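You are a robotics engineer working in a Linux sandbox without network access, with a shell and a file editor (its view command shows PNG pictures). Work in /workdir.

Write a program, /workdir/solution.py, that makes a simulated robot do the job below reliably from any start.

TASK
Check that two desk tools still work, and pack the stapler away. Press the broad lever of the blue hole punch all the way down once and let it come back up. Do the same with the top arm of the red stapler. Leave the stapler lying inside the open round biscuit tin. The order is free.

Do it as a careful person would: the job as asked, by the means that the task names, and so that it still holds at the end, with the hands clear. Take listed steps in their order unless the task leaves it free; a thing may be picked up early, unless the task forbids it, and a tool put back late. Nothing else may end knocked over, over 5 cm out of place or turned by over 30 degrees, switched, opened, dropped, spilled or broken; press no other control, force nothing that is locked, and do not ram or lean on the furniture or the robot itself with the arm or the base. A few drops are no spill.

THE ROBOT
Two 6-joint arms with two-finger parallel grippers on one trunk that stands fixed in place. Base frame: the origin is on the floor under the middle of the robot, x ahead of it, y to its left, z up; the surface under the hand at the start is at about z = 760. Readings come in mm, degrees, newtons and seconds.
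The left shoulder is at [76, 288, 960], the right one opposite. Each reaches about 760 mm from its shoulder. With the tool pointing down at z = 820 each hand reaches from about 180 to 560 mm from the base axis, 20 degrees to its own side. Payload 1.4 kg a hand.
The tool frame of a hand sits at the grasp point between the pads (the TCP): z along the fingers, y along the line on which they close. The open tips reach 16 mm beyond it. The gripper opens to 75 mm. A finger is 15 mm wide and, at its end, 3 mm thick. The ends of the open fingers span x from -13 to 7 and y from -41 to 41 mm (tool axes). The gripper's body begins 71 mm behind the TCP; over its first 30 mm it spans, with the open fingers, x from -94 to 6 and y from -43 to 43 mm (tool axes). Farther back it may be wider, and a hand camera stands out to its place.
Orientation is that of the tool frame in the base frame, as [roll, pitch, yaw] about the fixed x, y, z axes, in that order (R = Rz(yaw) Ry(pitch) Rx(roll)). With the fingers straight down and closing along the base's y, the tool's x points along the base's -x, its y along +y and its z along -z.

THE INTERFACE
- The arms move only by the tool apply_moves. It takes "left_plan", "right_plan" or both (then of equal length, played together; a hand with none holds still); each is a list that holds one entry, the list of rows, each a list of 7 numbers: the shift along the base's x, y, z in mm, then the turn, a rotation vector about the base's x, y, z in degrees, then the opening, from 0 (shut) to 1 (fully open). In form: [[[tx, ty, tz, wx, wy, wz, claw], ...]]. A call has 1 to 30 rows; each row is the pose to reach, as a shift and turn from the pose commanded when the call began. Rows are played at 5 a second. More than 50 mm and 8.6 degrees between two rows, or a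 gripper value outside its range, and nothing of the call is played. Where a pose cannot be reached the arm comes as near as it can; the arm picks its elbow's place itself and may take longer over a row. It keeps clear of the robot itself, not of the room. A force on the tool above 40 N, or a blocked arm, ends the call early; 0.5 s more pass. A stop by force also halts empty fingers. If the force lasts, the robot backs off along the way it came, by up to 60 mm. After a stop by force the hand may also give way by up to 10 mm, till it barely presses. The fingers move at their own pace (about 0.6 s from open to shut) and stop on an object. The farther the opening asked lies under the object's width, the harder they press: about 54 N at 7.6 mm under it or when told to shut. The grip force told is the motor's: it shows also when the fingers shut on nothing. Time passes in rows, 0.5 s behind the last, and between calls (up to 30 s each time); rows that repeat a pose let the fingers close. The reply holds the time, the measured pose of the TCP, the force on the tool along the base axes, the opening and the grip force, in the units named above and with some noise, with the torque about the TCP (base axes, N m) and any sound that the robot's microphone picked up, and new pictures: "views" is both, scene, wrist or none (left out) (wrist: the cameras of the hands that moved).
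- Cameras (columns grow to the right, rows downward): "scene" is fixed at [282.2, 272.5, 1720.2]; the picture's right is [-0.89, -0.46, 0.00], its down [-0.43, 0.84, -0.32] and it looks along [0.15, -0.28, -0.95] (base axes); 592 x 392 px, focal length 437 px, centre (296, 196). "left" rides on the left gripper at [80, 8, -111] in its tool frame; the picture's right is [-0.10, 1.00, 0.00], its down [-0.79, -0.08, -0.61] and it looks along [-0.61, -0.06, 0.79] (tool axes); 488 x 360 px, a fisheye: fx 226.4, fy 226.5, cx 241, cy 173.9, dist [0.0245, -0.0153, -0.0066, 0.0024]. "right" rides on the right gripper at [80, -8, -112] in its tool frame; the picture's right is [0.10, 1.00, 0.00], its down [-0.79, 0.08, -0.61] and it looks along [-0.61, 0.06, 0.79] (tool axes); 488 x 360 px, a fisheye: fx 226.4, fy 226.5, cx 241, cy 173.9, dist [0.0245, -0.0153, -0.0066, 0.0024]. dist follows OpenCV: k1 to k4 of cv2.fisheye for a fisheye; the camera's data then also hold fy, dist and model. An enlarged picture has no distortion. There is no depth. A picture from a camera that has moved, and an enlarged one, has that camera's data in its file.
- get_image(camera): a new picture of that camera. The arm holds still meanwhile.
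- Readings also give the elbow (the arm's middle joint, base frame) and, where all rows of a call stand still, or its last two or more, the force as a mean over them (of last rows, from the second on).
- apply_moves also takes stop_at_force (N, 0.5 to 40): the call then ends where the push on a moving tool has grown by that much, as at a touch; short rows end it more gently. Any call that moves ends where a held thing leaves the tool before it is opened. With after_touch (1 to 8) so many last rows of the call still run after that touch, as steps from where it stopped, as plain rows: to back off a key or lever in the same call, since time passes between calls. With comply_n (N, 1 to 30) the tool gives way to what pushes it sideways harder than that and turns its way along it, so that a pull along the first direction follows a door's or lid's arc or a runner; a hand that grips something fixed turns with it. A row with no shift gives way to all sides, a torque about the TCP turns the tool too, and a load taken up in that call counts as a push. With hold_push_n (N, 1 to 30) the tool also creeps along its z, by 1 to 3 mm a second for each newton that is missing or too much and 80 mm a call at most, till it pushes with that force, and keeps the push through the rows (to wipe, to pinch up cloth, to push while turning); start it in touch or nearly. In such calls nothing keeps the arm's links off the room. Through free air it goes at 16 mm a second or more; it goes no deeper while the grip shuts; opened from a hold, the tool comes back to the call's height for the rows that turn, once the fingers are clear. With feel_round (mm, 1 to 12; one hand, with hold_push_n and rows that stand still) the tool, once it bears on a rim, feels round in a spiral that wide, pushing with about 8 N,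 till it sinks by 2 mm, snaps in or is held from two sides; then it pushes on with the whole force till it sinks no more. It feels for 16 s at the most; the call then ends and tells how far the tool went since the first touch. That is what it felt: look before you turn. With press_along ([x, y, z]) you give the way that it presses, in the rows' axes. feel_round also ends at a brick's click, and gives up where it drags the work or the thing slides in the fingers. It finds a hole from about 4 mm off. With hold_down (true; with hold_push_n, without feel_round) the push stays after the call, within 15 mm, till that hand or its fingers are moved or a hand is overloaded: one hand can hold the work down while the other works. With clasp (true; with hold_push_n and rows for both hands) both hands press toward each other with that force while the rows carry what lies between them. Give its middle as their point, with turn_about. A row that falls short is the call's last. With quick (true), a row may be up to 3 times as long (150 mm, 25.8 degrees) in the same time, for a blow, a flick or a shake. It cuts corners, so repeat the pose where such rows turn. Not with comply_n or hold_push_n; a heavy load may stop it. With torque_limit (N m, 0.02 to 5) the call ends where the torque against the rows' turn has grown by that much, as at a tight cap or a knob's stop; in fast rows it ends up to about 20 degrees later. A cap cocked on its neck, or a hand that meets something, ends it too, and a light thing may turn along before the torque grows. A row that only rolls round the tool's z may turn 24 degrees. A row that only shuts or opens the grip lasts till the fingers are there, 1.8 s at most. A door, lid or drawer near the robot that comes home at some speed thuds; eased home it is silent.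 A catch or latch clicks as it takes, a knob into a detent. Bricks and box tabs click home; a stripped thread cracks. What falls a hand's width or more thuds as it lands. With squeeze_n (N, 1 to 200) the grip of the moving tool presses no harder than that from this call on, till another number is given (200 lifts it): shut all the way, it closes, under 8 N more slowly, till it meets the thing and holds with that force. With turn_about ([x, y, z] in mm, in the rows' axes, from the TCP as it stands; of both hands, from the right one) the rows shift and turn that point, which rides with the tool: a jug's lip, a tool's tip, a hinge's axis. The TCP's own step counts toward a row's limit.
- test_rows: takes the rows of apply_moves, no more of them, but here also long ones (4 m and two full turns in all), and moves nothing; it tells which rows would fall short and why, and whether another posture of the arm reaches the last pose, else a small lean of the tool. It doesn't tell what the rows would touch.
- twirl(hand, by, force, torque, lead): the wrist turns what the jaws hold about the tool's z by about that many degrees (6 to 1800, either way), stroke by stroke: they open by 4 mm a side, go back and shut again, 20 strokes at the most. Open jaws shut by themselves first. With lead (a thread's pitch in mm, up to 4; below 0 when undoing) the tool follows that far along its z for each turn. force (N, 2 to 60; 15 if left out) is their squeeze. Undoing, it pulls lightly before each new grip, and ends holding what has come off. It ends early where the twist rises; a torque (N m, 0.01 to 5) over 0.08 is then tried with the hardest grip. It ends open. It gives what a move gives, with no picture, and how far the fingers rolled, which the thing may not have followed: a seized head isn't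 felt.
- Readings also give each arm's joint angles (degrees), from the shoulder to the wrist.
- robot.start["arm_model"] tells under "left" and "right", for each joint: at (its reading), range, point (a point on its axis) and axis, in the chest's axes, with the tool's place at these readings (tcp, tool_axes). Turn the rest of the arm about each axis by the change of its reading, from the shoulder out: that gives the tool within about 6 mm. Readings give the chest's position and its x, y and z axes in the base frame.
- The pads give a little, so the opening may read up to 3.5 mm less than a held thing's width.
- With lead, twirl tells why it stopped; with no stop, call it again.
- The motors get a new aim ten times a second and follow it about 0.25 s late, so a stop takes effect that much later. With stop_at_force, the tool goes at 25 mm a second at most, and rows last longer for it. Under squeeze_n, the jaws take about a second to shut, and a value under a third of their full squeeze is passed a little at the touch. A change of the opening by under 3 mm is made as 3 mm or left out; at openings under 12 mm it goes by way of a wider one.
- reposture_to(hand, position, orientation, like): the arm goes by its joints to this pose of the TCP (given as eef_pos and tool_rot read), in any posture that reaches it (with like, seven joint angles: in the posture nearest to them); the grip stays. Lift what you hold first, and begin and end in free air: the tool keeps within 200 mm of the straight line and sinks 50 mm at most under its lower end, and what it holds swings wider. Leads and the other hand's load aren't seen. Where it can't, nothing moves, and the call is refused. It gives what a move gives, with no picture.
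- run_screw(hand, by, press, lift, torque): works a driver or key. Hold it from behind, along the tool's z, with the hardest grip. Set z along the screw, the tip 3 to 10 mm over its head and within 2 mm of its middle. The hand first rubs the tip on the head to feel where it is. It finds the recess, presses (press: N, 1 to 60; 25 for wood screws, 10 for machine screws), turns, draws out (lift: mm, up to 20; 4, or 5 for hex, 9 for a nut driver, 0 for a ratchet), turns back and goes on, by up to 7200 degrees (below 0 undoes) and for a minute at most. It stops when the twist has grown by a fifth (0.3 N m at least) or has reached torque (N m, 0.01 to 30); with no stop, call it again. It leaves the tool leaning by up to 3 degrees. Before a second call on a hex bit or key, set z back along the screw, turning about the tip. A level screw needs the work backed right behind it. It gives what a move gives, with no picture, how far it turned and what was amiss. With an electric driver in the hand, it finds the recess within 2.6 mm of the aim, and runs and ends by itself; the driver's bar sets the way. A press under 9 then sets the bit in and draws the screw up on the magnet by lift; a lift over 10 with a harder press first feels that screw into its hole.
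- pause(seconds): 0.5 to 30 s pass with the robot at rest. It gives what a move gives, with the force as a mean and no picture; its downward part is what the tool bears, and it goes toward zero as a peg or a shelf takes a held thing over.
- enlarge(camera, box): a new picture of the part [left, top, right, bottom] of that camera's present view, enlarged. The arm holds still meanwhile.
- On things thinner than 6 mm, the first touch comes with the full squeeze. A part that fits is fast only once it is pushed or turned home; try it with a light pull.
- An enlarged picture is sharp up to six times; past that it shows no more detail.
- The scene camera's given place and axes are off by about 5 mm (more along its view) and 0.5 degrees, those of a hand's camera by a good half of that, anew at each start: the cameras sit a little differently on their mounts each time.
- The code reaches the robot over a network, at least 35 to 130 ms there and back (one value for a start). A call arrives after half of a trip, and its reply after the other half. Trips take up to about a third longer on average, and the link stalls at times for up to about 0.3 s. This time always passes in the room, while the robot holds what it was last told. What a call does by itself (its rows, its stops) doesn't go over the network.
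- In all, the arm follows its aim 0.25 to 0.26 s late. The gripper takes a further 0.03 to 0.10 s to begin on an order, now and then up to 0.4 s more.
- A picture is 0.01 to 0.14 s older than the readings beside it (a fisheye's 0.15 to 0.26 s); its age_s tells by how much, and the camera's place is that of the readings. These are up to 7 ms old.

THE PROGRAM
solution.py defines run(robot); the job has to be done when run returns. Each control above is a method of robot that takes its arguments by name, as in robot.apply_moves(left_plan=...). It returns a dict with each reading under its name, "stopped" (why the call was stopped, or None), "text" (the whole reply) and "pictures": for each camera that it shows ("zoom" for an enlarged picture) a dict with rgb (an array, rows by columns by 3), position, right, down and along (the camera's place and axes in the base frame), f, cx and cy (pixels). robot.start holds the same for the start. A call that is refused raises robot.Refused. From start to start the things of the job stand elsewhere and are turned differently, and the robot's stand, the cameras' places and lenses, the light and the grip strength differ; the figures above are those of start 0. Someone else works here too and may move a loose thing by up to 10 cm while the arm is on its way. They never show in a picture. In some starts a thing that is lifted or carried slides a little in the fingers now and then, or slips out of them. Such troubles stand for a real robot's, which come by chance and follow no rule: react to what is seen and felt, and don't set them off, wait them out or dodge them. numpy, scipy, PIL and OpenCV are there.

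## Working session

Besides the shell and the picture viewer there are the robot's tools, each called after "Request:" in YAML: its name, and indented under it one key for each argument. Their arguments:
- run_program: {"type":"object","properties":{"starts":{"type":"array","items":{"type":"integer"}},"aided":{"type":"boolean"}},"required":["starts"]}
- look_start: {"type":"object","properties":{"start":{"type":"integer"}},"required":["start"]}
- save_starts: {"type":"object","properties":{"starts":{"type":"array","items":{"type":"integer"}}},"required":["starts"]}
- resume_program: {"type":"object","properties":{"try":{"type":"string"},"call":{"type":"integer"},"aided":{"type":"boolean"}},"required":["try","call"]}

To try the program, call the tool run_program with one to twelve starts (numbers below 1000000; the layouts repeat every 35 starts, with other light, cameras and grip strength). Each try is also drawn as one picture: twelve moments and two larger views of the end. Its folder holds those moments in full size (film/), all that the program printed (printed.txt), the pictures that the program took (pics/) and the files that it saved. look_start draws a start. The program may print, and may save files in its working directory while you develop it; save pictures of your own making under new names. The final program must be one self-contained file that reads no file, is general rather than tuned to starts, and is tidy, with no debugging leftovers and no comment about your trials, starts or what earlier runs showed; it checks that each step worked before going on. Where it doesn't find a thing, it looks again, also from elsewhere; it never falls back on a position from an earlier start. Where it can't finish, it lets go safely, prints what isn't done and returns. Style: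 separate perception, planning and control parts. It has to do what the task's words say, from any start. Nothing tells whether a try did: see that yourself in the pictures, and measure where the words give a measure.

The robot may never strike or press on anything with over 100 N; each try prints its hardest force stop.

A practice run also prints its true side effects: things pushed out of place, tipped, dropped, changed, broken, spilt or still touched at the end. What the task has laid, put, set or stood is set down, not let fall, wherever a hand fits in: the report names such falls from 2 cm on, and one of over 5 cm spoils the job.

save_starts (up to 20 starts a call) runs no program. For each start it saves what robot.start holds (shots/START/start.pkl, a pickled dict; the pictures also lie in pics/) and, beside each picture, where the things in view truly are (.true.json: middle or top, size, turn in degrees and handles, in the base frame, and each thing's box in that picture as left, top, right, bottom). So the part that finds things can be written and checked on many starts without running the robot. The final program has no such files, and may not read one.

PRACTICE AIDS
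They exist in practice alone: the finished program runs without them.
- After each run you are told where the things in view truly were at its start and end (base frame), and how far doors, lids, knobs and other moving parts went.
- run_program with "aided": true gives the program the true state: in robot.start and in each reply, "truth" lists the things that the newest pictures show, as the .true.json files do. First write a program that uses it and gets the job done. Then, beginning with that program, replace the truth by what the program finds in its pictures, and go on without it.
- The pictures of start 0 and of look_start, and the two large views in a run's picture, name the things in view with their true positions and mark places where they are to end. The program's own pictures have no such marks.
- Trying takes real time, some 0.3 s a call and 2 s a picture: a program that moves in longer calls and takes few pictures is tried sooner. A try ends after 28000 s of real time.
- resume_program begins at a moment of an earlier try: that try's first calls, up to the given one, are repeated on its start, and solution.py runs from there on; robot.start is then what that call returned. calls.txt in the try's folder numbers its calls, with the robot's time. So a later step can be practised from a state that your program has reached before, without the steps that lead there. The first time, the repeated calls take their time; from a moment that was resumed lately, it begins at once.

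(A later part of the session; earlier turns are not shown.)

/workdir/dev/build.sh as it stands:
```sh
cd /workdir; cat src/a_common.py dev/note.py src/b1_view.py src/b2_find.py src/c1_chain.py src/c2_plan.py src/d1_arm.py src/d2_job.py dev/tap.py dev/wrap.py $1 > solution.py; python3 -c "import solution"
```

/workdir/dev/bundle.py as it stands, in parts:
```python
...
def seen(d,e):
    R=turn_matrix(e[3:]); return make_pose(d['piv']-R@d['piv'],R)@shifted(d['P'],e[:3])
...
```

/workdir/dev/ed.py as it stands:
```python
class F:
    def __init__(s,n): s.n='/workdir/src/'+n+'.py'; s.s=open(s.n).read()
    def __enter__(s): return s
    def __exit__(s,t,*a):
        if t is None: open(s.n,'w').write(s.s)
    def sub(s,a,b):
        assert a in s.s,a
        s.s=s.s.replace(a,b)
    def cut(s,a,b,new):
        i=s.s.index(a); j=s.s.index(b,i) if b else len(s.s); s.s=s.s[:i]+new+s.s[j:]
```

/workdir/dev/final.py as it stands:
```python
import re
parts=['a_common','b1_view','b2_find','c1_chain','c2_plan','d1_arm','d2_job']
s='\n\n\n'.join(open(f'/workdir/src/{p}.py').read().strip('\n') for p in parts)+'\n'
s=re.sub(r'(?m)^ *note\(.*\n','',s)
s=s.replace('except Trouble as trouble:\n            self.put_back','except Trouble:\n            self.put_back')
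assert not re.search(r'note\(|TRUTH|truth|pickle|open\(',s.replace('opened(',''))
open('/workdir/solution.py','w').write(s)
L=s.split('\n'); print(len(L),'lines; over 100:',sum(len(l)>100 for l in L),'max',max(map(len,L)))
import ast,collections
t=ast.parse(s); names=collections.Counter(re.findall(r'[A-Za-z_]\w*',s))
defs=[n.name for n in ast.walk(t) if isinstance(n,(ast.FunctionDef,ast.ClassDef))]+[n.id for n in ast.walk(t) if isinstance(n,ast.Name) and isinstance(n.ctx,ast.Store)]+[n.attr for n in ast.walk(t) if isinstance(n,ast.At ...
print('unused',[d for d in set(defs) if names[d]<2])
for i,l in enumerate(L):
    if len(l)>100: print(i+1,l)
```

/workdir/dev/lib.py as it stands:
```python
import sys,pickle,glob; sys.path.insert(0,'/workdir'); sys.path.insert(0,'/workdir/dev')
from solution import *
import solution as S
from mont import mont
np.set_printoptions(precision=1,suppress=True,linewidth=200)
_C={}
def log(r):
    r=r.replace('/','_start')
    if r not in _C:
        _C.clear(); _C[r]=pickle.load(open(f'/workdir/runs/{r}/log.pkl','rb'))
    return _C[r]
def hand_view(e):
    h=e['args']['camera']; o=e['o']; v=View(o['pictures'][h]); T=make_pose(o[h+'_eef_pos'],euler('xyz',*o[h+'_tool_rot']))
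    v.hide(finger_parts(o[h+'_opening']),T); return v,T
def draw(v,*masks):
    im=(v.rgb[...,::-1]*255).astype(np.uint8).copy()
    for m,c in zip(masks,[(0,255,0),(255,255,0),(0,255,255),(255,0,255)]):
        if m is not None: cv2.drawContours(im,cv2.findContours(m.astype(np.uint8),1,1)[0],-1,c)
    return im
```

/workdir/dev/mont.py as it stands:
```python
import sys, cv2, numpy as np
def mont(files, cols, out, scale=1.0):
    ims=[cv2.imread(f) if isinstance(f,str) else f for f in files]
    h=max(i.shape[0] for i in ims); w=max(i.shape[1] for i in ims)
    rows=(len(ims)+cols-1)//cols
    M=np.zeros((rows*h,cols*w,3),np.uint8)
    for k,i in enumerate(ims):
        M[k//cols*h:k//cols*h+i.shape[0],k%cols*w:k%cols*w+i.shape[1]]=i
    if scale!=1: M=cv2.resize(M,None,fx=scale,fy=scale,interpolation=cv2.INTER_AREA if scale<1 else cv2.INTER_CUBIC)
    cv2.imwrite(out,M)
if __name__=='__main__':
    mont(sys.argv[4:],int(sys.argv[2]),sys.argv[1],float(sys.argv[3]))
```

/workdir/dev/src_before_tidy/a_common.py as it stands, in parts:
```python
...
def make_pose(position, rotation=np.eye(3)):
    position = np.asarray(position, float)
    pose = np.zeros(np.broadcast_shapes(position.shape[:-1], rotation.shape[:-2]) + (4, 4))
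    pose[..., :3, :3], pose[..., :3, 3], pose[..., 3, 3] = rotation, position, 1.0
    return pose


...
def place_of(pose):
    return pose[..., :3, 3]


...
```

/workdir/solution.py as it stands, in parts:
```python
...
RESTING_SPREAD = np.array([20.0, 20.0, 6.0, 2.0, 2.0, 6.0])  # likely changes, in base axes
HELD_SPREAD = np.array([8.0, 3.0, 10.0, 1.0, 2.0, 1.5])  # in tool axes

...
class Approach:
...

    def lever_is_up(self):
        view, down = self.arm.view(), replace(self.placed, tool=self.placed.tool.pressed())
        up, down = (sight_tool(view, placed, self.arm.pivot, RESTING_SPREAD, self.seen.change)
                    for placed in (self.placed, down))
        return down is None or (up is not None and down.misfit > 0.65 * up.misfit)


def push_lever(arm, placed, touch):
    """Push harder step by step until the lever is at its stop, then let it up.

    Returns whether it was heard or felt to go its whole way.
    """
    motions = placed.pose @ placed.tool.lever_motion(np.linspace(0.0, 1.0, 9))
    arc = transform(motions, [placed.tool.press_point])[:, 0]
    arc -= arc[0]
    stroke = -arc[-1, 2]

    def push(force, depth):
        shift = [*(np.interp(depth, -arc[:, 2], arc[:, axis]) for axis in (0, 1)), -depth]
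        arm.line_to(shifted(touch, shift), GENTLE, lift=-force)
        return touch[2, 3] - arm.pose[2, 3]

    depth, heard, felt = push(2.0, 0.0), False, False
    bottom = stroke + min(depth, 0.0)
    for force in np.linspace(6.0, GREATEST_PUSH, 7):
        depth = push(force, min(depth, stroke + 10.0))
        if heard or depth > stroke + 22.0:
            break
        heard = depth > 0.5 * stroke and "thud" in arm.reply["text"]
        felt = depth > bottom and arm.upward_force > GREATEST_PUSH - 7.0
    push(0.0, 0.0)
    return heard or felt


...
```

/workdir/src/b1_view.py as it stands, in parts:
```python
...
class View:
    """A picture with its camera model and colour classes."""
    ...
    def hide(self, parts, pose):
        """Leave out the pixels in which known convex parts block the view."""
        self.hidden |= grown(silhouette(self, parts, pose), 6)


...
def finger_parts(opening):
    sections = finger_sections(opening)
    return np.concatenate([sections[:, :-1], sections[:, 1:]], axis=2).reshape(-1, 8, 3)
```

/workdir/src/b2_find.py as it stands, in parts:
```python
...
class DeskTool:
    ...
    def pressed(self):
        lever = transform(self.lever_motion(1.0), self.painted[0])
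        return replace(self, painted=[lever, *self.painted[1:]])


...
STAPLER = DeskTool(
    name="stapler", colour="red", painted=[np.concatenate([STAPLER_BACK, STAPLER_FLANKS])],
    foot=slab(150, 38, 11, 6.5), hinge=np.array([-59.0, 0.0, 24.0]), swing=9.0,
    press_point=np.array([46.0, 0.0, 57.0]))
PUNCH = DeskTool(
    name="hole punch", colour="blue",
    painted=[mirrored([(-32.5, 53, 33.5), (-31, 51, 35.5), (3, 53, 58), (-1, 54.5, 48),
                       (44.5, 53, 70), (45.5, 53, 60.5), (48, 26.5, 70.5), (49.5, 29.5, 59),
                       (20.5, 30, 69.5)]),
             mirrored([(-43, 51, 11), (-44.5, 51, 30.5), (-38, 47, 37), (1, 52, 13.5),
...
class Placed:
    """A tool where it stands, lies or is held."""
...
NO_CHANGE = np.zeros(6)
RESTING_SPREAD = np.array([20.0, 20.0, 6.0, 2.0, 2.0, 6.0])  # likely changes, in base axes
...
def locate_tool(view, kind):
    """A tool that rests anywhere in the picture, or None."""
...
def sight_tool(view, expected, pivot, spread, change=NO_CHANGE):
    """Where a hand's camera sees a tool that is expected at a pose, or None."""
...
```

Request:
run_program:
  starts: [20,21,22,23,24,25,26,27,28,29]

```text
start 20: the program ran to its end; ended at 169 s after 126 calls; force stops 0; side effects: none; picture: runs/023_start20/film.png
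truly, at the start (base frame, mm): hole punch lever middle [530.0, -50.0, 818.0], turned to -0.0 degrees (shut 0.0, open 16.0); stapler arm middle [472.0, -349.0, 801.0], turned to -0.0 degrees (shut 0.0, open 9.0); stapler middle [472.0, -350.0, 776.0], turned 93.0 degrees; biscuit tin middle [504.0, 185.0, 802.0], turned -24.0 degrees; lid middle [520.0, 430.0, 777.0], turned -90.0 degrees; hole punch middle [540.0, -50.0, 779.0], turned -90.0 degrees; glue pot middle [755.0, 335.0, 783.0], turned -90.0 degrees; grey board middle [745.0, -205.0, 761.0], turned -4.0 degrees; bone folder middle [754.0, 152.0, 763.0], turned -78.0 degrees; sponge middle [765.0, 480.0, 775.0]; eraser middle [730.0, -40.0, 766.0], turned -65.0 degrees
truly, at the end (base frame, mm): hole punch lever middle [530.0, -50.0, 818.0], turned to -0.0 degrees (shut 0.0, open 16.0); stapler arm middle [508.0, 190.0, 805.0], turned to -0.0 degrees (shut 0.0, open 9.0); stapler middle [509.0, 191.0, 780.0], turned -130.0 degrees; biscuit tin middle [504.0, 185.0, 802.0], turned -24.0 degrees; lid middle [520.0, 430.0, 777.0], turned -90.0 degrees
truly, parts that move: hole punch lever turns from 0 (shut) to 16 (open) degrees: -0 at the start, -0 to 16 on the way, -0 at the end; stapler arm turns from 0 (shut) to 9 (open) degrees: -0 at the start, -0 to 9 on the way, -0 at the end
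Done.

start 21: the program ran to its end; ended at 218 s after 170 calls; force stops 0; side effects: none; picture: runs/023_start21/film.png
truly, at the start (base frame, mm): hole punch lever middle [530.0, -100.0, 818.0], turned to -0.0 degrees (shut 0.0, open 16.0); stapler arm middle [567.0, -325.0, 801.0], turned to -0.0 degrees (shut 0.0, open 9.0); stapler middle [568.0, -325.0, 776.0], turned -178.0 degrees; biscuit tin middle [578.0, 122.0, 802.0], turned -82.0 degrees; lid middle [520.0, 380.0, 777.0], turned -90.0 degrees; hole punch middle [540.0, -100.0, 779.0], turned -90.0 degrees
truly, at the end (base frame, mm): hole punch lever middle [530.0, -100.0, 818.0], turned to -0.0 degrees (shut 0.0, open 16.0); stapler arm middle [584.0, 120.0, 805.0], turned to -0.0 degrees (shut 0.0, open 9.0); stapler middle [583.0, 121.0, 780.0], turned -20.0 degrees; biscuit tin middle [578.0, 122.0, 802.0], turned -82.0 degrees; lid middle [520.0, 380.0, 777.0], turned -90.0 degrees
truly, parts that move: hole punch lever turns from 0 (shut) to 16 (open) degrees: -0 at the start, -0 to 16 on the way, -0 at the end; stapler arm turns from 0 (shut) to 9 (open) degrees: -0 at the start, -0 to 9 on the way, -0 at the end; fifth signature turns from 0 (shut) to 175 (open) degrees: -0 at the start, -0 to -0 on the way, -0 at the end; third signature turns from 0 (shut) to 175 (open) degrees: -0 at the start, -0 to -0 on the way, -0 at the end; fourth signature turns from 0 (shut) to 175 (open) degrees: -0 at the start, -0 to -0 on the way, -0 at the end; front board turns from 90 (shut) to 0 (open) degrees: 0 at the start, 0 to 0 on the way, 0 at the end
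Done.

start 22: the program ran to its end; ended at 161 s after 125 calls; force stops 0; side effects: none; picture: runs/023_start22/film.png
truly, at the start (base frame, mm): hole punch lever middle [430.0, -100.0, 818.0], turned to -0.0 degrees (shut 0.0, open 16.0); stapler arm middle [497.0, -285.0, 801.0], turned to -0.0 degrees (shut 0.0, open 9.0); stapler middle [497.0, -286.0, 776.0], turned 86.0 degrees; biscuit tin middle [409.0, 92.0, 802.0], turned -105.0 degrees; lid middle [420.0, 380.0, 777.0], turned -90.0 degrees; hole punch middle [440.0, -100.0, 779.0], turned -90.0 degrees; glue pot middle [655.0, 285.0, 783.0], turned -90.0 degrees; grey board middle [645.0, -255.0, 761.0], turned -4.0 degrees; sponge middle [665.0, 430.0, 775.0]; eraser middle [630.0, -90.0, 766.0], turned -65.0 degrees; bone folder middle [654.0, 102.0, 763.0], turned -78.0 degrees; cotton rag middle [646.0, 574.0, 770.0], its own corners [[684.0, 618.0, 761.0], [737.0, 555.0, 761.0], [581.0, 493.0, 761.0], [607.0, 601.0, 765.0]], 64% lying open; pencil middle [685.0, -75.0, 764.0], turned -96.0 degrees; foil sheet middle [774.0, 265.0, 761.0], its own corners [[726.0, 340.0, 761.0], [723.0, 191.0, 760.0], [823.0, 189.0, 760.0], [825.0, 339.0, 761.0]], 100% lying open; iron weight middle [778.0, -388.0, 799.0], turned -90.0 degrees; ruler middle [630.0, -660.0, 761.0], turned -88.0 degrees
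truly, at the end (base frame, mm): hole punch lever middle [430.0, -100.0, 818.0], turned to -0.0 degrees (shut 0.0, open 16.0); stapler arm middle [411.0, 96.0, 805.0], turned to -0.0 degrees (shut 0.0, open 9.0); stapler middle [410.0, 95.0, 780.0], turned 50.0 degrees; biscuit tin middle [409.0, 92.0, 802.0], turned -106.0 degrees; lid middle [420.0, 380.0, 777.0], turned -90.0 degrees; cotton rag middle [646.0, 574.0, 770.0], its own corners [[684.0, 618.0, 761.0], [737.0, 555.0, 761.0], [581.0, 493.0, 761.0], [607.0, 601.0, 765.0]], 64% lying open; ruler middle [630.0, -660.0, 761.0], turned -88.0 degrees
truly, parts that move: hole punch lever turns from 0 (shut) to 16 (open) degrees: -0 at the start, -0 to 16 on the way, -0 at the end; stapler arm turns from 0 (shut) to 9 (open) degrees: -0 at the start, -0 to 9 on the way, -0 at the end; fifth signature turns from 0 (shut) to 175 (open) degrees: -0 at the start, -0 to -0 on the way, -0 at the end; third signature turns from 0 (shut) to 175 (open) degrees: -0 at the start, -0 to -0 on the way, -0 at the end; fourth signature turns from 0 (shut) to 175 (open) degrees: -0 at the start, -0 to -0 on the way, -0 at the end
Done.

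start 23: the program ran to its end; ended at 268 s after 205 calls; force stops 0; side effects: none; picture: runs/023_start23/film.png
truly, at the start (base frame, mm): hole punch lever middle [480.0, 0.0, 818.0], turned to -0.0 degrees (shut 0.0, open 16.0); stapler arm middle [511.0, -275.0, 801.0], turned to -0.0 degrees (shut 0.0, open 9.0); stapler middle [510.0, -274.0, 776.0], turned -52.0 degrees; biscuit tin middle [467.0, 224.0, 802.0], turned -128.0 degrees; lid middle [470.0, 480.0, 777.0], turned -90.0 degrees; hole punch middle [490.0, 0.0, 779.0], turned -90.0 degrees; glue pot middle [705.0, 385.0, 783.0], turned -90.0 degrees; bone folder middle [704.0, 202.0, 763.0], turned -78.0 degrees; grey board middle [695.0, -155.0, 761.0], turned -4.0 degrees; ruler middle [680.0, -560.0, 761.0], turned -88.0 degrees; sponge middle [715.0, 530.0, 775.0]; eraser middle [680.0, 10.0, 766.0], turned -65.0 degrees; iron weight middle [828.0, -288.0, 799.0], turned -90.0 degrees; foil sheet middle [824.0, 365.0, 761.0], its own corners [[776.0, 440.0, 761.0], [773.0, 291.0, 760.0], [873.0, 289.0, 760.0], [875.0, 439.0, 761.0]], 100% lying open
truly, at the end (base frame, mm): hole punch lever middle [480.0, 0.0, 818.0], turned to -0.0 degrees (shut 0.0, open 16.0); stapler arm middle [470.0, 224.0, 805.0], turned to -0.0 degrees (shut 0.0, open 9.0); stapler middle [471.0, 224.0, 780.0], turned 170.0 degrees; biscuit tin middle [467.0, 224.0, 802.0], turned -128.0 degrees; lid middle [470.0, 480.0, 777.0], turned -90.0 degrees; ruler middle [680.0, -560.0, 761.0], turned -88.0 degrees
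truly, parts that move: hole punch lever turns from 0 (shut) to 16 (open) degrees: -0 at the start, -0 to 16 on the way, -0 at the end; stapler arm turns from 0 (shut) to 9 (open) degrees: -0 at the start, -0 to 9 on the way, -0 at the end
Setback: the stapler has slid down in the fingers.
Done.

start 24: the program ran to its end; ended at 156 s after 124 calls; force stops 0; side effects: none; picture: runs/023_start24/film.png
truly, at the start (base frame, mm): hole punch lever middle [430.0, -50.0, 818.0], turned to -0.0 degrees (shut 0.0, open 16.0); stapler arm middle [435.0, -243.0, 801.0], turned to -0.0 degrees (shut 0.0, open 9.0); stapler middle [434.0, -242.0, 776.0], turned -25.0 degrees; biscuit tin middle [426.0, 203.0, 802.0], turned 171.0 degrees; lid middle [420.0, 430.0, 777.0], turned -90.0 degrees; hole punch middle [440.0, -50.0, 779.0], turned -90.0 degrees; glue pot middle [655.0, 335.0, 783.0], turned -90.0 degrees; grey board middle [645.0, -205.0, 761.0], turned -4.0 degrees; bone folder middle [654.0, 152.0, 763.0], turned -78.0 degrees; sponge middle [665.0, 480.0, 775.0]; eraser middle [630.0, -40.0, 766.0], turned -65.0 degrees; iron weight middle [778.0, -338.0, 799.0], turned -90.0 degrees; foil sheet middle [774.0, 315.0, 761.0], its own corners [[726.0, 390.0, 761.0], [723.0, 241.0, 760.0], [823.0, 239.0, 760.0], [825.0, 389.0, 761.0]], 100% lying open; ruler middle [630.0, -610.0, 761.0], turned -88.0 degrees; pencil middle [685.0, -25.0, 764.0], turned -96.0 degrees; cotton rag middle [646.0, 624.0, 770.0], its own corners [[684.0, 668.0, 761.0], [737.0, 605.0, 761.0], [581.0, 543.0, 761.0], [607.0, 651.0, 765.0]], 64% lying open
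truly, at the end (base frame, mm): hole punch lever middle [430.0, -50.0, 818.0], turned to -0.0 degrees (shut 0.0, open 16.0); stapler arm middle [430.0, 207.0, 805.0], turned to -0.0 degrees (shut 0.0, open 9.0); stapler middle [429.0, 205.0, 780.0], turned 50.0 degrees; biscuit tin middle [426.0, 203.0, 802.0], turned 171.0 degrees; lid middle [420.0, 430.0, 777.0], turned -90.0 degrees; ruler middle [630.0, -610.0, 761.0], turned -88.0 degrees; cotton rag middle [646.0, 624.0, 770.0], its own corners [[684.0, 668.0, 761.0], [737.0, 605.0, 761.0], [581.0, 543.0, 761.0], [607.0, 651.0, 765.0]], 64% lying open; glue pot middle [655.0, 335.0, 783.0], turned -90.0 degrees
truly, parts that move: hole punch lever turns from 0 (shut) to 16 (open) degrees: -0 at the start, -0 to 16 on the way, -0 at the end; stapler arm turns from 0 (shut) to 9 (open) degrees: -0 at the start, -0 to 9 on the way, -0 at the end
Done.

start 25: the program ran to its end; ended at 149 s after 121 calls; force stops 0; side effects: none; picture: runs/023_start25/film.png
truly, at the start (base frame, mm): hole punch lever middle [480.0, -100.0, 818.0], turned to -0.0 degrees (shut 0.0, open 16.0); stapler arm middle [472.0, -310.0, 801.0], turned to -0.0 degrees (shut 0.0, open 9.0); stapler middle [473.0, -311.0, 776.0], turned 130.0 degrees; biscuit tin middle [440.0, 135.0, 802.0], turned -19.0 degrees; lid middle [470.0, 380.0, 777.0], turned -90.0 degrees; hole punch middle [490.0, -100.0, 779.0], turned -90.0 degrees
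truly, at the end (base frame, mm): hole punch lever middle [480.0, -100.0, 818.0], turned to -0.0 degrees (shut 0.0, open 16.0); stapler arm middle [438.0, 138.0, 805.0], turned to -0.0 degrees (shut 0.0, open 9.0); stapler middle [439.0, 140.0, 780.0], turned -130.0 degrees; biscuit tin middle [440.0, 135.0, 802.0], turned -19.0 degrees; lid middle [470.0, 380.0, 777.0], turned -90.0 degrees
truly, parts that move: hole punch lever turns from 0 (shut) to 16 (open) degrees: -0 at the start, -0 to 16 on the way, -0 at the end; stapler arm turns from 0 (shut) to 9 (open) degrees: -0 at the start, -0 to 9 on the way, -0 at the end
Done.

start 26: the program ran to its end; ended at 180 s after 134 calls; force stops 0; side effects: none; picture: runs/023_start26/film.png
truly, at the start (base frame, mm): hole punch lever middle [480.0, -50.0, 818.0], turned to -0.0 degrees (shut 0.0, open 16.0); stapler arm middle [563.0, -197.0, 801.0], turned to -0.0 degrees (shut 0.0, open 9.0); stapler middle [564.0, -198.0, 776.0], turned 111.0 degrees; biscuit tin middle [484.0, 145.0, 802.0], turned 164.0 degrees; lid middle [470.0, 430.0, 777.0], turned -90.0 degrees; hole punch middle [490.0, -50.0, 779.0], turned -90.0 degrees; glue pot middle [705.0, 335.0, 783.0], turned -90.0 degrees; grey board middle [695.0, -205.0, 761.0], turned -4.0 degrees; bone folder middle [704.0, 152.0, 763.0], turned -78.0 degrees; sponge middle [715.0, 480.0, 775.0]; eraser middle [680.0, -40.0, 766.0], turned -65.0 degrees; ruler middle [680.0, -610.0, 761.0], turned -88.0 degrees; iron weight middle [828.0, -338.0, 799.0], turned -90.0 degrees; foil sheet middle [824.0, 315.0, 761.0], its own corners [[776.0, 390.0, 761.0], [773.0, 241.0, 760.0], [873.0, 239.0, 760.0], [875.0, 389.0, 761.0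]], 100% lying open
truly, at the end (base frame, mm): hole punch lever middle [480.0, -50.0, 818.0], turned to -0.0 degrees (shut 0.0, open 16.0); stapler arm middle [484.0, 149.0, 805.0], turned to -0.0 degrees (shut 0.0, open 9.0); stapler middle [485.0, 150.0, 780.0], turned -128.0 degrees; biscuit tin middle [484.0, 145.0, 802.0], turned 164.0 degrees; lid middle [470.0, 430.0, 777.0], turned -90.0 degrees
truly, parts that move: hole punch lever turns from 0 (shut) to 16 (open) degrees: -0 at the start, -0 to 16 on the way, -0 at the end; stapler arm turns from 0 (shut) to 9 (open) degrees: -0 at the start, -0 to 9 on the way, -0 at the end; fifth signature turns from 0 (shut) to 175 (open) degrees: -0 at the start, -0 to -0 on the way, -0 at the end; third signature turns from 0 (shut) to 175 (open) degrees: -0 at the start, -0 to -0 on the way, -0 at the end; fourth signature turns from 0 (shut) to 175 (open) degrees: -0 at the start, -0 to -0 on the way, -0 at the end
Setback: the stapler is not where it was.
Done.

start 27: the program ran to its end; ended at 148 s after 118 calls; force stops 0; side effects: none; picture: runs/023_start27/film.png
truly, at the start (base frame, mm): hole punch lever middle [480.0, -100.0, 818.0], turned to -0.0 degrees (shut 0.0, open 16.0); stapler arm middle [482.0, -234.0, 801.0], turned to -0.0 degrees (shut 0.0, open 9.0); stapler middle [481.0, -234.0, 776.0], turned -2.0 degrees; biscuit tin middle [495.0, 133.0, 802.0], turned -22.0 degrees; lid middle [470.0, 380.0, 777.0], turned -90.0 degrees; hole punch middle [490.0, -100.0, 779.0], turned -90.0 degrees
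truly, at the end (base frame, mm): hole punch lever middle [480.0, -100.0, 818.0], turned to -0.0 degrees (shut 0.0, open 16.0); stapler arm middle [495.0, 137.0, 805.0], turned to -0.0 degrees (shut 0.0, open 9.0); stapler middle [494.0, 136.0, 780.0], turned 51.0 degrees; biscuit tin middle [495.0, 133.0, 802.0], turned -22.0 degrees; lid middle [470.0, 380.0, 777.0], turned -90.0 degrees
truly, parts that move: hole punch lever turns from 0 (shut) to 16 (open) degrees: -0 at the start, -0 to 16 on the way, -0 at the end; stapler arm turns from 0 (shut) to 9 (open) degrees: -0 at the start, -0 to 9 on the way, -0 at the end
Done.

start 28: the program ran to its end; ended at 240 s after 183 calls; force stops 0; side effects: none; picture: runs/023_start28/film.png
truly, at the start (base frame, mm): hole punch lever middle [480.0, -50.0, 818.0], turned to -0.0 degrees (shut 0.0, open 16.0); stapler arm middle [540.0, -246.0, 801.0], turned to -0.0 degrees (shut 0.0, open 9.0); stapler middle [540.0, -247.0, 776.0], turned 91.0 degrees; biscuit tin middle [471.0, 198.0, 802.0], turned 86.0 degrees; lid middle [470.0, 430.0, 777.0], turned -90.0 degrees; hole punch middle [490.0, -50.0, 779.0], turned -90.0 degrees; glue pot middle [705.0, 335.0, 783.0], turned -90.0 degrees; grey board middle [695.0, -205.0, 761.0], turned -4.0 degrees; bone folder middle [704.0, 152.0, 763.0], turned -78.0 degrees; sponge middle [715.0, 480.0, 775.0]; eraser middle [680.0, -40.0, 766.0], turned -65.0 degrees; ruler middle [680.0, -610.0, 761.0], turned -88.0 degrees; foil sheet middle [824.0, 315.0, 761.0], its own corners [[776.0, 390.0, 761.0], [773.0, 241.0, 760.0], [873.0, 239.0, 760.0], [875.0, 389.0, 761.0]], 100% lying open; iron weight middle [828.0, -338.0, 799.0], turned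 -90.0 degrees
truly, at the end (base frame, mm): hole punch lever middle [480.0, -50.0, 818.0], turned to -0.0 degrees (shut 0.0, open 16.0); stapler arm middle [480.0, 198.0, 805.0], turned to -0.0 degrees (shut 0.0, open 9.0); stapler middle [478.0, 198.0, 780.0], turned -11.0 degrees; biscuit tin middle [471.0, 198.0, 802.0], turned 86.0 degrees; lid middle [470.0, 430.0, 777.0], turned -90.0 degrees
truly, parts that move: hole punch lever turns from 0 (shut) to 16 (open) degrees: -0 at the start, -0 to 16 on the way, -0 at the end; stapler arm turns from 0 (shut) to 9 (open) degrees: -0 at the start, -0 to 9 on the way, -0 at the end
Setback: the stapler is not where it was.
Not done: pressing the stapler and letting it come back up.

start 29: the program ran to its end; ended at 212 s after 162 calls; force stops 0; side effects: none; picture: runs/023_start29/film.png
truly, at the start (base frame, mm): hole punch lever middle [480.0, -50.0, 818.0], turned to -0.0 degrees (shut 0.0, open 16.0); stapler arm middle [533.0, -207.0, 801.0], turned to -0.0 degrees (shut 0.0, open 9.0); stapler middle [532.0, -206.0, 776.0], turned -61.0 degrees; biscuit tin middle [504.0, 138.0, 802.0], turned 3.0 degrees; lid middle [470.0, 430.0, 777.0], turned -90.0 degrees; hole punch middle [490.0, -50.0, 779.0], turned -90.0 degrees
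truly, at the end (base frame, mm): hole punch lever middle [480.0, -50.0, 818.0], turned to -0.0 degrees (shut 0.0, open 16.0); stapler arm middle [507.0, 144.0, 805.0], turned to -0.0 degrees (shut 0.0, open 9.0); stapler middle [506.0, 143.0, 780.0], turned 40.0 degrees; biscuit tin middle [504.0, 138.0, 802.0], turned 3.0 degrees; lid middle [470.0, 430.0, 777.0], turned -90.0 degrees
truly, parts that move: hole punch lever turns from 0 (shut) to 16 (open) degrees: -0 at the start, -0 to 16 on the way, -0 at the end; stapler arm turns from 0 (shut) to 9 (open) degrees: -0 at the start, -0 to 9 on the way, -0 at the end; third signature turns from 0 (shut) to 175 (open) degrees: -0 at the start, -0 to -0 on the way, -0 at the end; fifth signature turns from 0 (shut) to 175 (open) degrees: -0 at the start, -0 to -0 on the way, -0 at the end; front board turns from 90 (shut) to 0 (open) degrees: 0 at the start, 0 to 0 on the way, 0 at the end
Done.
```

```bash
cd /workdir && cp solution.py dev/final_v1.py && ls runs | tail -18 | tr '\n' ' '; ls runs/023_start28/pics | grep png | head -30 | tr '\n' ' '; sed -n '30,95p' runs/023_start28/calls.txt | cut -c1-110
```

```text
018_start80 018_start81 018_start82 018_start83 018_start84 018_start85 018_start86 018_start87 023_start20 023_start21 023_start22 023_start23 023_start24 023_start25 023_start26 023_start27 023_start28 023_start29 000_left.png 000_right.png 000_scene.png 003_scene.png 004_zoom.png 005_zoom.png 010_right.png 015_right.png 022_right.png 035_right.png 038_scene.png 039_zoom.png 040_zoom.png 045_right.png 048_right.png 056_right.png 061_scene.png 062_zoom.png 063_zoom.png 068_right.png 071_right.png 079_right.png 092_right.png 095_scene.png 096_zoom.png 097_zoom.png 102_right.png 106_right.png 111_right.png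 116_right.png 30 40.9 s get_image
31 45.0 s apply_moves
32 45.1 s get_image
33 45.3 s enlarge
34 45.7 s enlarge
35 47.8 s apply_moves
36 50.9 s apply_moves
37 52.0 s pause
38 52.1 s get_image
39 53.6 s apply_moves
40 54.7 s pause
41 54.9 s get_image
42 56.1 s apply_moves
43 57.8 s apply_moves
44 59.2 s apply_moves
45 60.4 s apply_moves
46 61.6 s pause
47 61.7 s get_image
48 63.4 s apply_moves
49 65.0 s apply_moves
50 67.6 s apply_moves
51 67.8 s get_image
52 67.9 s enlarge
53 68.4 s enlarge
54 70.7 s apply_moves
55 73.5 s apply_moves
56 74.7 s pause
57 74.8 s get_image
58 76.3 s apply_moves
59 77.4 s pause
60 77.5 s get_image
61 78.8 s apply_moves
62 80.7 s apply_moves
63 82.1 s apply_moves
64 83.3 s apply_moves
65 84.5 s pause
66 84.6 s get_image
67 86.1 s apply_moves
68 87.3 s apply_moves
69 88.7 s apply_moves
70 90.2 s apply_moves
71 91.6 s apply_moves
72 93.0 s apply_moves
73 95.9 s apply_moves
74 97.5 s apply_moves
75 99.3 s apply_moves
76 100.5 s pause
77 100.6 s get_image
78 103.5 s apply_moves
79 103.7 s get_image
80 103.8 s enlarge
81 104.2 s enlarge
82 108.1 s apply_moves
83 111.1 s apply_moves
84 112.3 s pause
85 112.4 s get_image
86 113.9 s apply_moves
87 115.1 s apply_moves
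88 116.3 s pause
89 116.4 s get_image
90 117.7 s apply_moves
91 119.3 s apply_moves
92 120.5 s pause
93 120.6 s get_image
94 122.3 s apply_moves
95 123.5 s apply_moves
```

```bash
cd /workdir/dev && sh build.sh && python3 - <<'E'
from lib import *
mont([cv2.imread(f'/workdir/runs/023_start28/pics/{n}_right.png') for n in ('068','071','079','092')],2,'m1.png',1.4)
E
```

```text
(no output)
```

View /workdir/dev/m1.png

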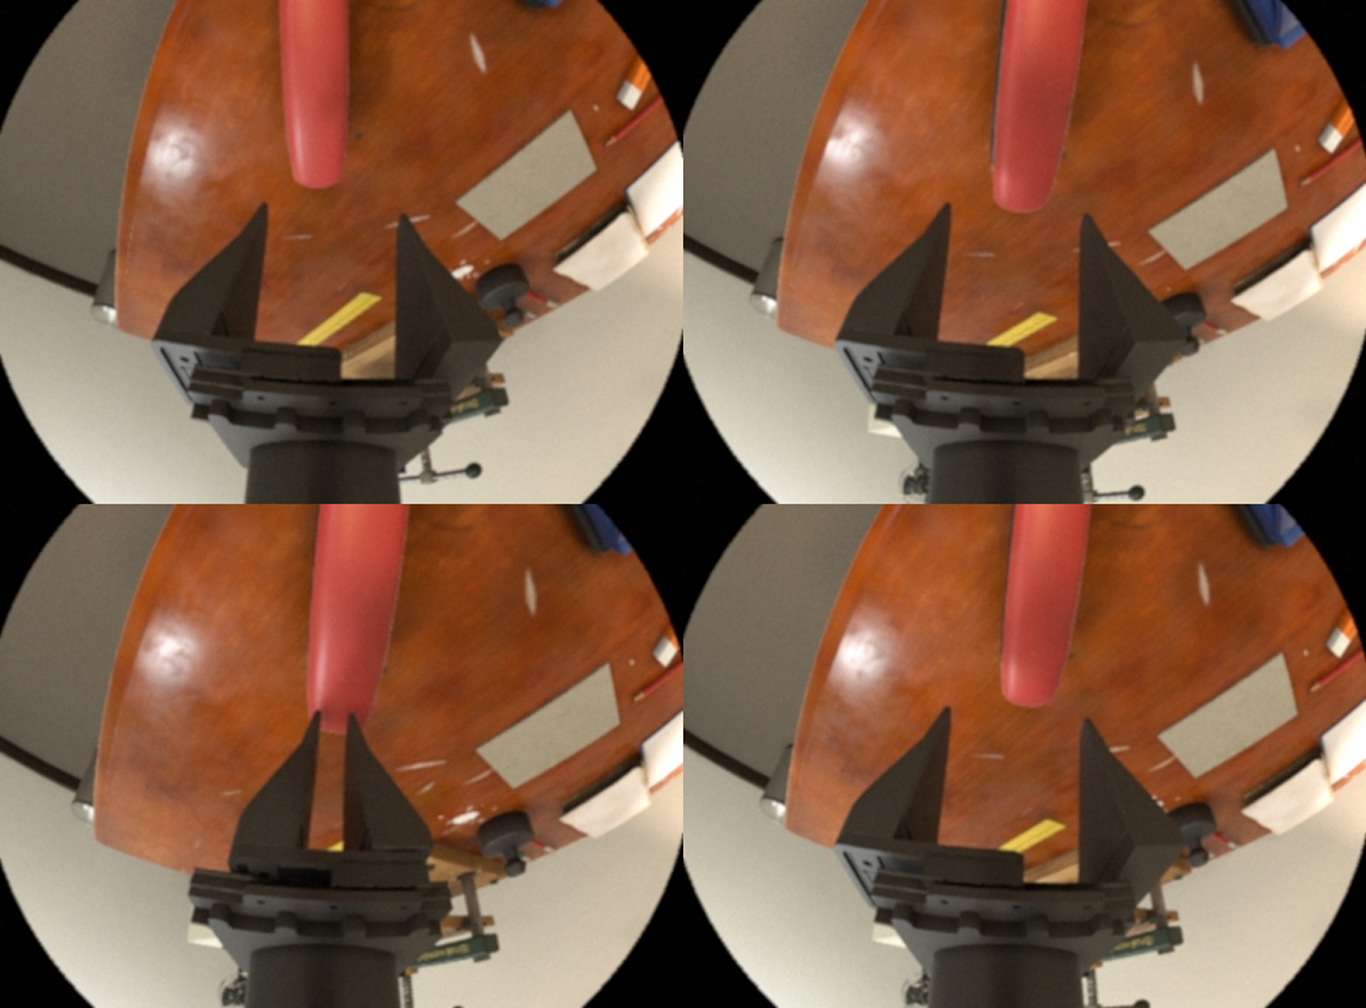

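Request:
run_program:
  starts: [28]
  aided: true

```text
start 28: the program ran to its end; ended at 216 s after 162 calls; force stops 0; side effects: none; picture: runs/024_start28/film.png
truly, at the start (base frame, mm): hole punch lever middle [480.0, -50.0, 818.0], turned to -0.0 degrees (shut 0.0, open 16.0); stapler arm middle [540.0, -246.0, 801.0], turned to -0.0 degrees (shut 0.0, open 9.0); stapler middle [540.0, -247.0, 776.0], turned 91.0 degrees; biscuit tin middle [471.0, 198.0, 802.0], turned 86.0 degrees; lid middle [470.0, 430.0, 777.0], turned -90.0 degrees; hole punch middle [490.0, -50.0, 779.0], turned -90.0 degrees; glue pot middle [705.0, 335.0, 783.0], turned -90.0 degrees; grey board middle [695.0, -205.0, 761.0], turned -4.0 degrees; bone folder middle [704.0, 152.0, 763.0], turned -78.0 degrees; sponge middle [715.0, 480.0, 775.0]; eraser middle [680.0, -40.0, 766.0], turned -65.0 degrees; ruler middle [680.0, -610.0, 761.0], turned -88.0 degrees; foil sheet middle [824.0, 315.0, 761.0], its own corners [[776.0, 390.0, 761.0], [773.0, 241.0, 760.0], [873.0, 239.0, 760.0], [875.0, 389.0, 761.0]], 100% lying open; iron weight middle [828.0, -338.0, 799.0], turned -90.0 degrees
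truly, at the end (base frame, mm): hole punch lever middle [480.0, -50.0, 818.0], turned to -0.0 degrees (shut 0.0, open 16.0); stapler arm middle [473.0, 201.0, 805.0], turned to -0.0 degrees (shut 0.0, open 9.0); stapler middle [474.0, 200.0, 780.0], turned 169.0 degrees; biscuit tin middle [471.0, 198.0, 802.0], turned 85.0 degrees; lid middle [470.0, 430.0, 777.0], turned -90.0 degrees
truly, parts that move: hole punch lever turns from 0 (shut) to 16 (open) degrees: -0 at the start, -0 to 16 on the way, -0 at the end; stapler arm turns from 0 (shut) to 9 (open) degrees: -0 at the start, -0 to 9 on the way, -0 at the end; fifth signature turns from 0 (shut) to 175 (open) degrees: -0 at the start, -0 to -0 on the way, -0 at the end; third signature turns from 0 (shut) to 175 (open) degrees: -0 at the start, -0 to -0 on the way, -0 at the end; fourth signature turns from 0 (shut) to 175 (open) degrees: -0 at the start, -0 to -0 on the way, -0 at the end
Done.
```

```bash
cd /workdir/dev && cat ../runs/023_start28/pics/092_right.json | tr -d ' \n' | cut -c1-500; echo; cat > t25.py <<'E'
from lib import *
import json,os
def from_file(n):
    j=json.load(open(f'/workdir/runs/023_start28/pics/{n}.json')); j['rgb']=cv2.imread(f'/workdir/runs/023_start28/pics/{n}.png')[...,::-1]; return View(j)
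def tool_of(v):
    A=np.array([[0.10,1,0],[-0.79,0.08,-0.61],[-0.61,0.06,0.79]]); R=Rotation.from_matrix(v.axes.T@A).as_matrix(); return make_pose(v.origin-R@[80,-8,-112],R)
if not os.path.exists('lev.pkl'):
    C=[]
    p=locate_tool(from_file('063_zoom'),STAPLER); ch=NO_CHANGE
    for n in ('068','071'):
        v=from_file(n+'_right'); T=tool_of(v); v.hide(finger_parts(66),T); s=sight_tool(v,p,make_pose(place_of(T)),RESTING_SPREAD,ch); ch=s.change
    v=from_file('092_right'); T=tool_of(v); v.hide(finger_parts(66),T); C.append(('023_28',v,T,'stapler',p.pose,s))
    for r in sorted(sum([glob.glob('/workdir/runs/%s*'%a) for a in ('011','015','018','024')],[])):
        L=log(r.split('/')[-1]); F=[e for e in L if 'fits' in e]
        for i,e in enumerate(F):
            if len(e['fits'])==2 and e['fits'][1][0]=='sight_tool':
                b=F[i-2]; (name,_,pose),piv,sp,ch=b['fits'][0][1]; tool=STAPLER if name=='stapler' else PUNCH
                s=sight_tool(hand_view(b)[0],Placed(tool,pose),piv,sp,ch); C.append((r[-11:],*hand_view(e),name,pose,s))
    pickle.dump(C,open('lev.pkl','wb'))
C=pickle.load(open('lev.pkl','rb'))
S.WORST_CLOSE_MISFIT=99
for sp in (None,[8,8,2,.5,.5,3],[8,8,1.5,.3,.3,3],[4,4,1,.2,.2,3]):
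    R=[]
    for r,v,T,name,pose,s in C:
        tool=STAPLER if name=='stapler' else PUNCH; piv=make_pose(place_of(T))
        m=[(S.sight_tool(v,Placed(t,pose),piv,RESTING_SPREAD,s.change) if sp is None else S.sight_tool(v,Placed(t,s.pose),piv,np.array(sp,float))).misfit for t in (tool,tool.pressed())]
        R.append((round(m[1]/m[0],2),r,name[:4],round(m[0],2),round(m[1],2)))
    print(sp,[tuple(map(str,x)) for x in [R[0]]+sorted(R)[:4]],'max up',max(x[3] for x in R))
E
python3 t25.py
```

```text
{"position":[403.4,-210.0,961.1],"right":[0.713,0.6993,-0.0517],"down":[0.5248,-0.4833,0.7007],"along":[0.4649,-0.5266,-0.7117],"f":226.4,"cx":241.0,"cy":173.9,"fy":226.5,"dist":[0.0245,-0.0153,-0.0066,0.0024],"model":"fisheye","age_s":0.176}

None [('0.6', '023_28', 'stap', '0.4', '0.24'), ('0.6', '023_28', 'stap', '0.4', '0.24'), ('0.86', '011_start36', 'stap', '0.31', '0.27'), ('0.86', '024_start28', 'stap', '0.32', '0.27'), ('0.87', '018_start82', 'stap', '0.37', '0.32')] max up 0.57
[8, 8, 2, 0.5, 0.5, 3] [('1.1', '023_28', 'stap', '0.37', '0.41'), ('1.1', '023_28', 'stap', '0.37', '0.41'), ('1.23', '018_start82', 'stap', '0.44', '0.55'), ('1.5', '024_start28', 'stap', '0.3', '0.45'), ('1.54', '011_start36', 'stap', '0.28', '0.43')] max up 0.56
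[8, 8, 1.5, 0.3, 0.3, 3] [('1.5', '023_28', 'stap', '0.37', '0.56'), ('1.5', '023_28', 'stap', '0.37', '0.56'), ('1.58', '018_start82', 'stap', '0.45', '0.71'), ('1.97', '024_start28', 'stap', '0.3', '0.6'), ('1.99', '011_start36', 'stap', '0.28', '0.56')] max up 0.56
[4, 4, 1, 0.2, 0.2, 3] [('2.05', '023_28', 'stap', '0.37', '0.77'), ('2.0', '018_start82', 'stap', '0.45', '0.9'), ('2.03', '015_start48', 'stap', '0.57', '1.15'), ('2.05', '023_28', 'stap', '0.37', '0.77'), ('2.39', '018_start83', 'stap', '0.52', '1.25')] max up 0.57
```

```bash
cd /workdir/dev && python3 - <<'E'
from ed import *
with F('b2_find') as f:
    if 'UNMOVED_SPREAD' not in f.s:
        f.sub('''HELD_SPREAD = ''','''UNMOVED_SPREAD = np.array([4.0, 4.0, 1.0, 0.2, 0.2, 3.0])  # since a sighting from the same place
HELD_SPREAD = ''')
with F('d2_job') as f:
    f.cut("    def lever_is_up","def push_lever",'''    def lever_is_up(self):
        """Whether the tool, where it was last seen, looks more like released than pressed."""
        view, tool = self.arm.view(), self.placed.tool
        up, down = (sight_tool(view, Placed(shape, self.seen.pose), self.arm.pivot, UNMOVED_SPREAD)
                    for shape in (tool, tool.pressed()))
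        return down is None or (up is not None and up.misfit < down.misfit)


''')
E
python3 final.py && cd .. && python3 -c "import solution" && md5sum solution.py && cp solution.py dev/final_v2.py
```

```text
1329 lines; over 100: 0 max 100
unused []
4a925fa99b58dfc1dde049ddef3551e4  solution.py
```

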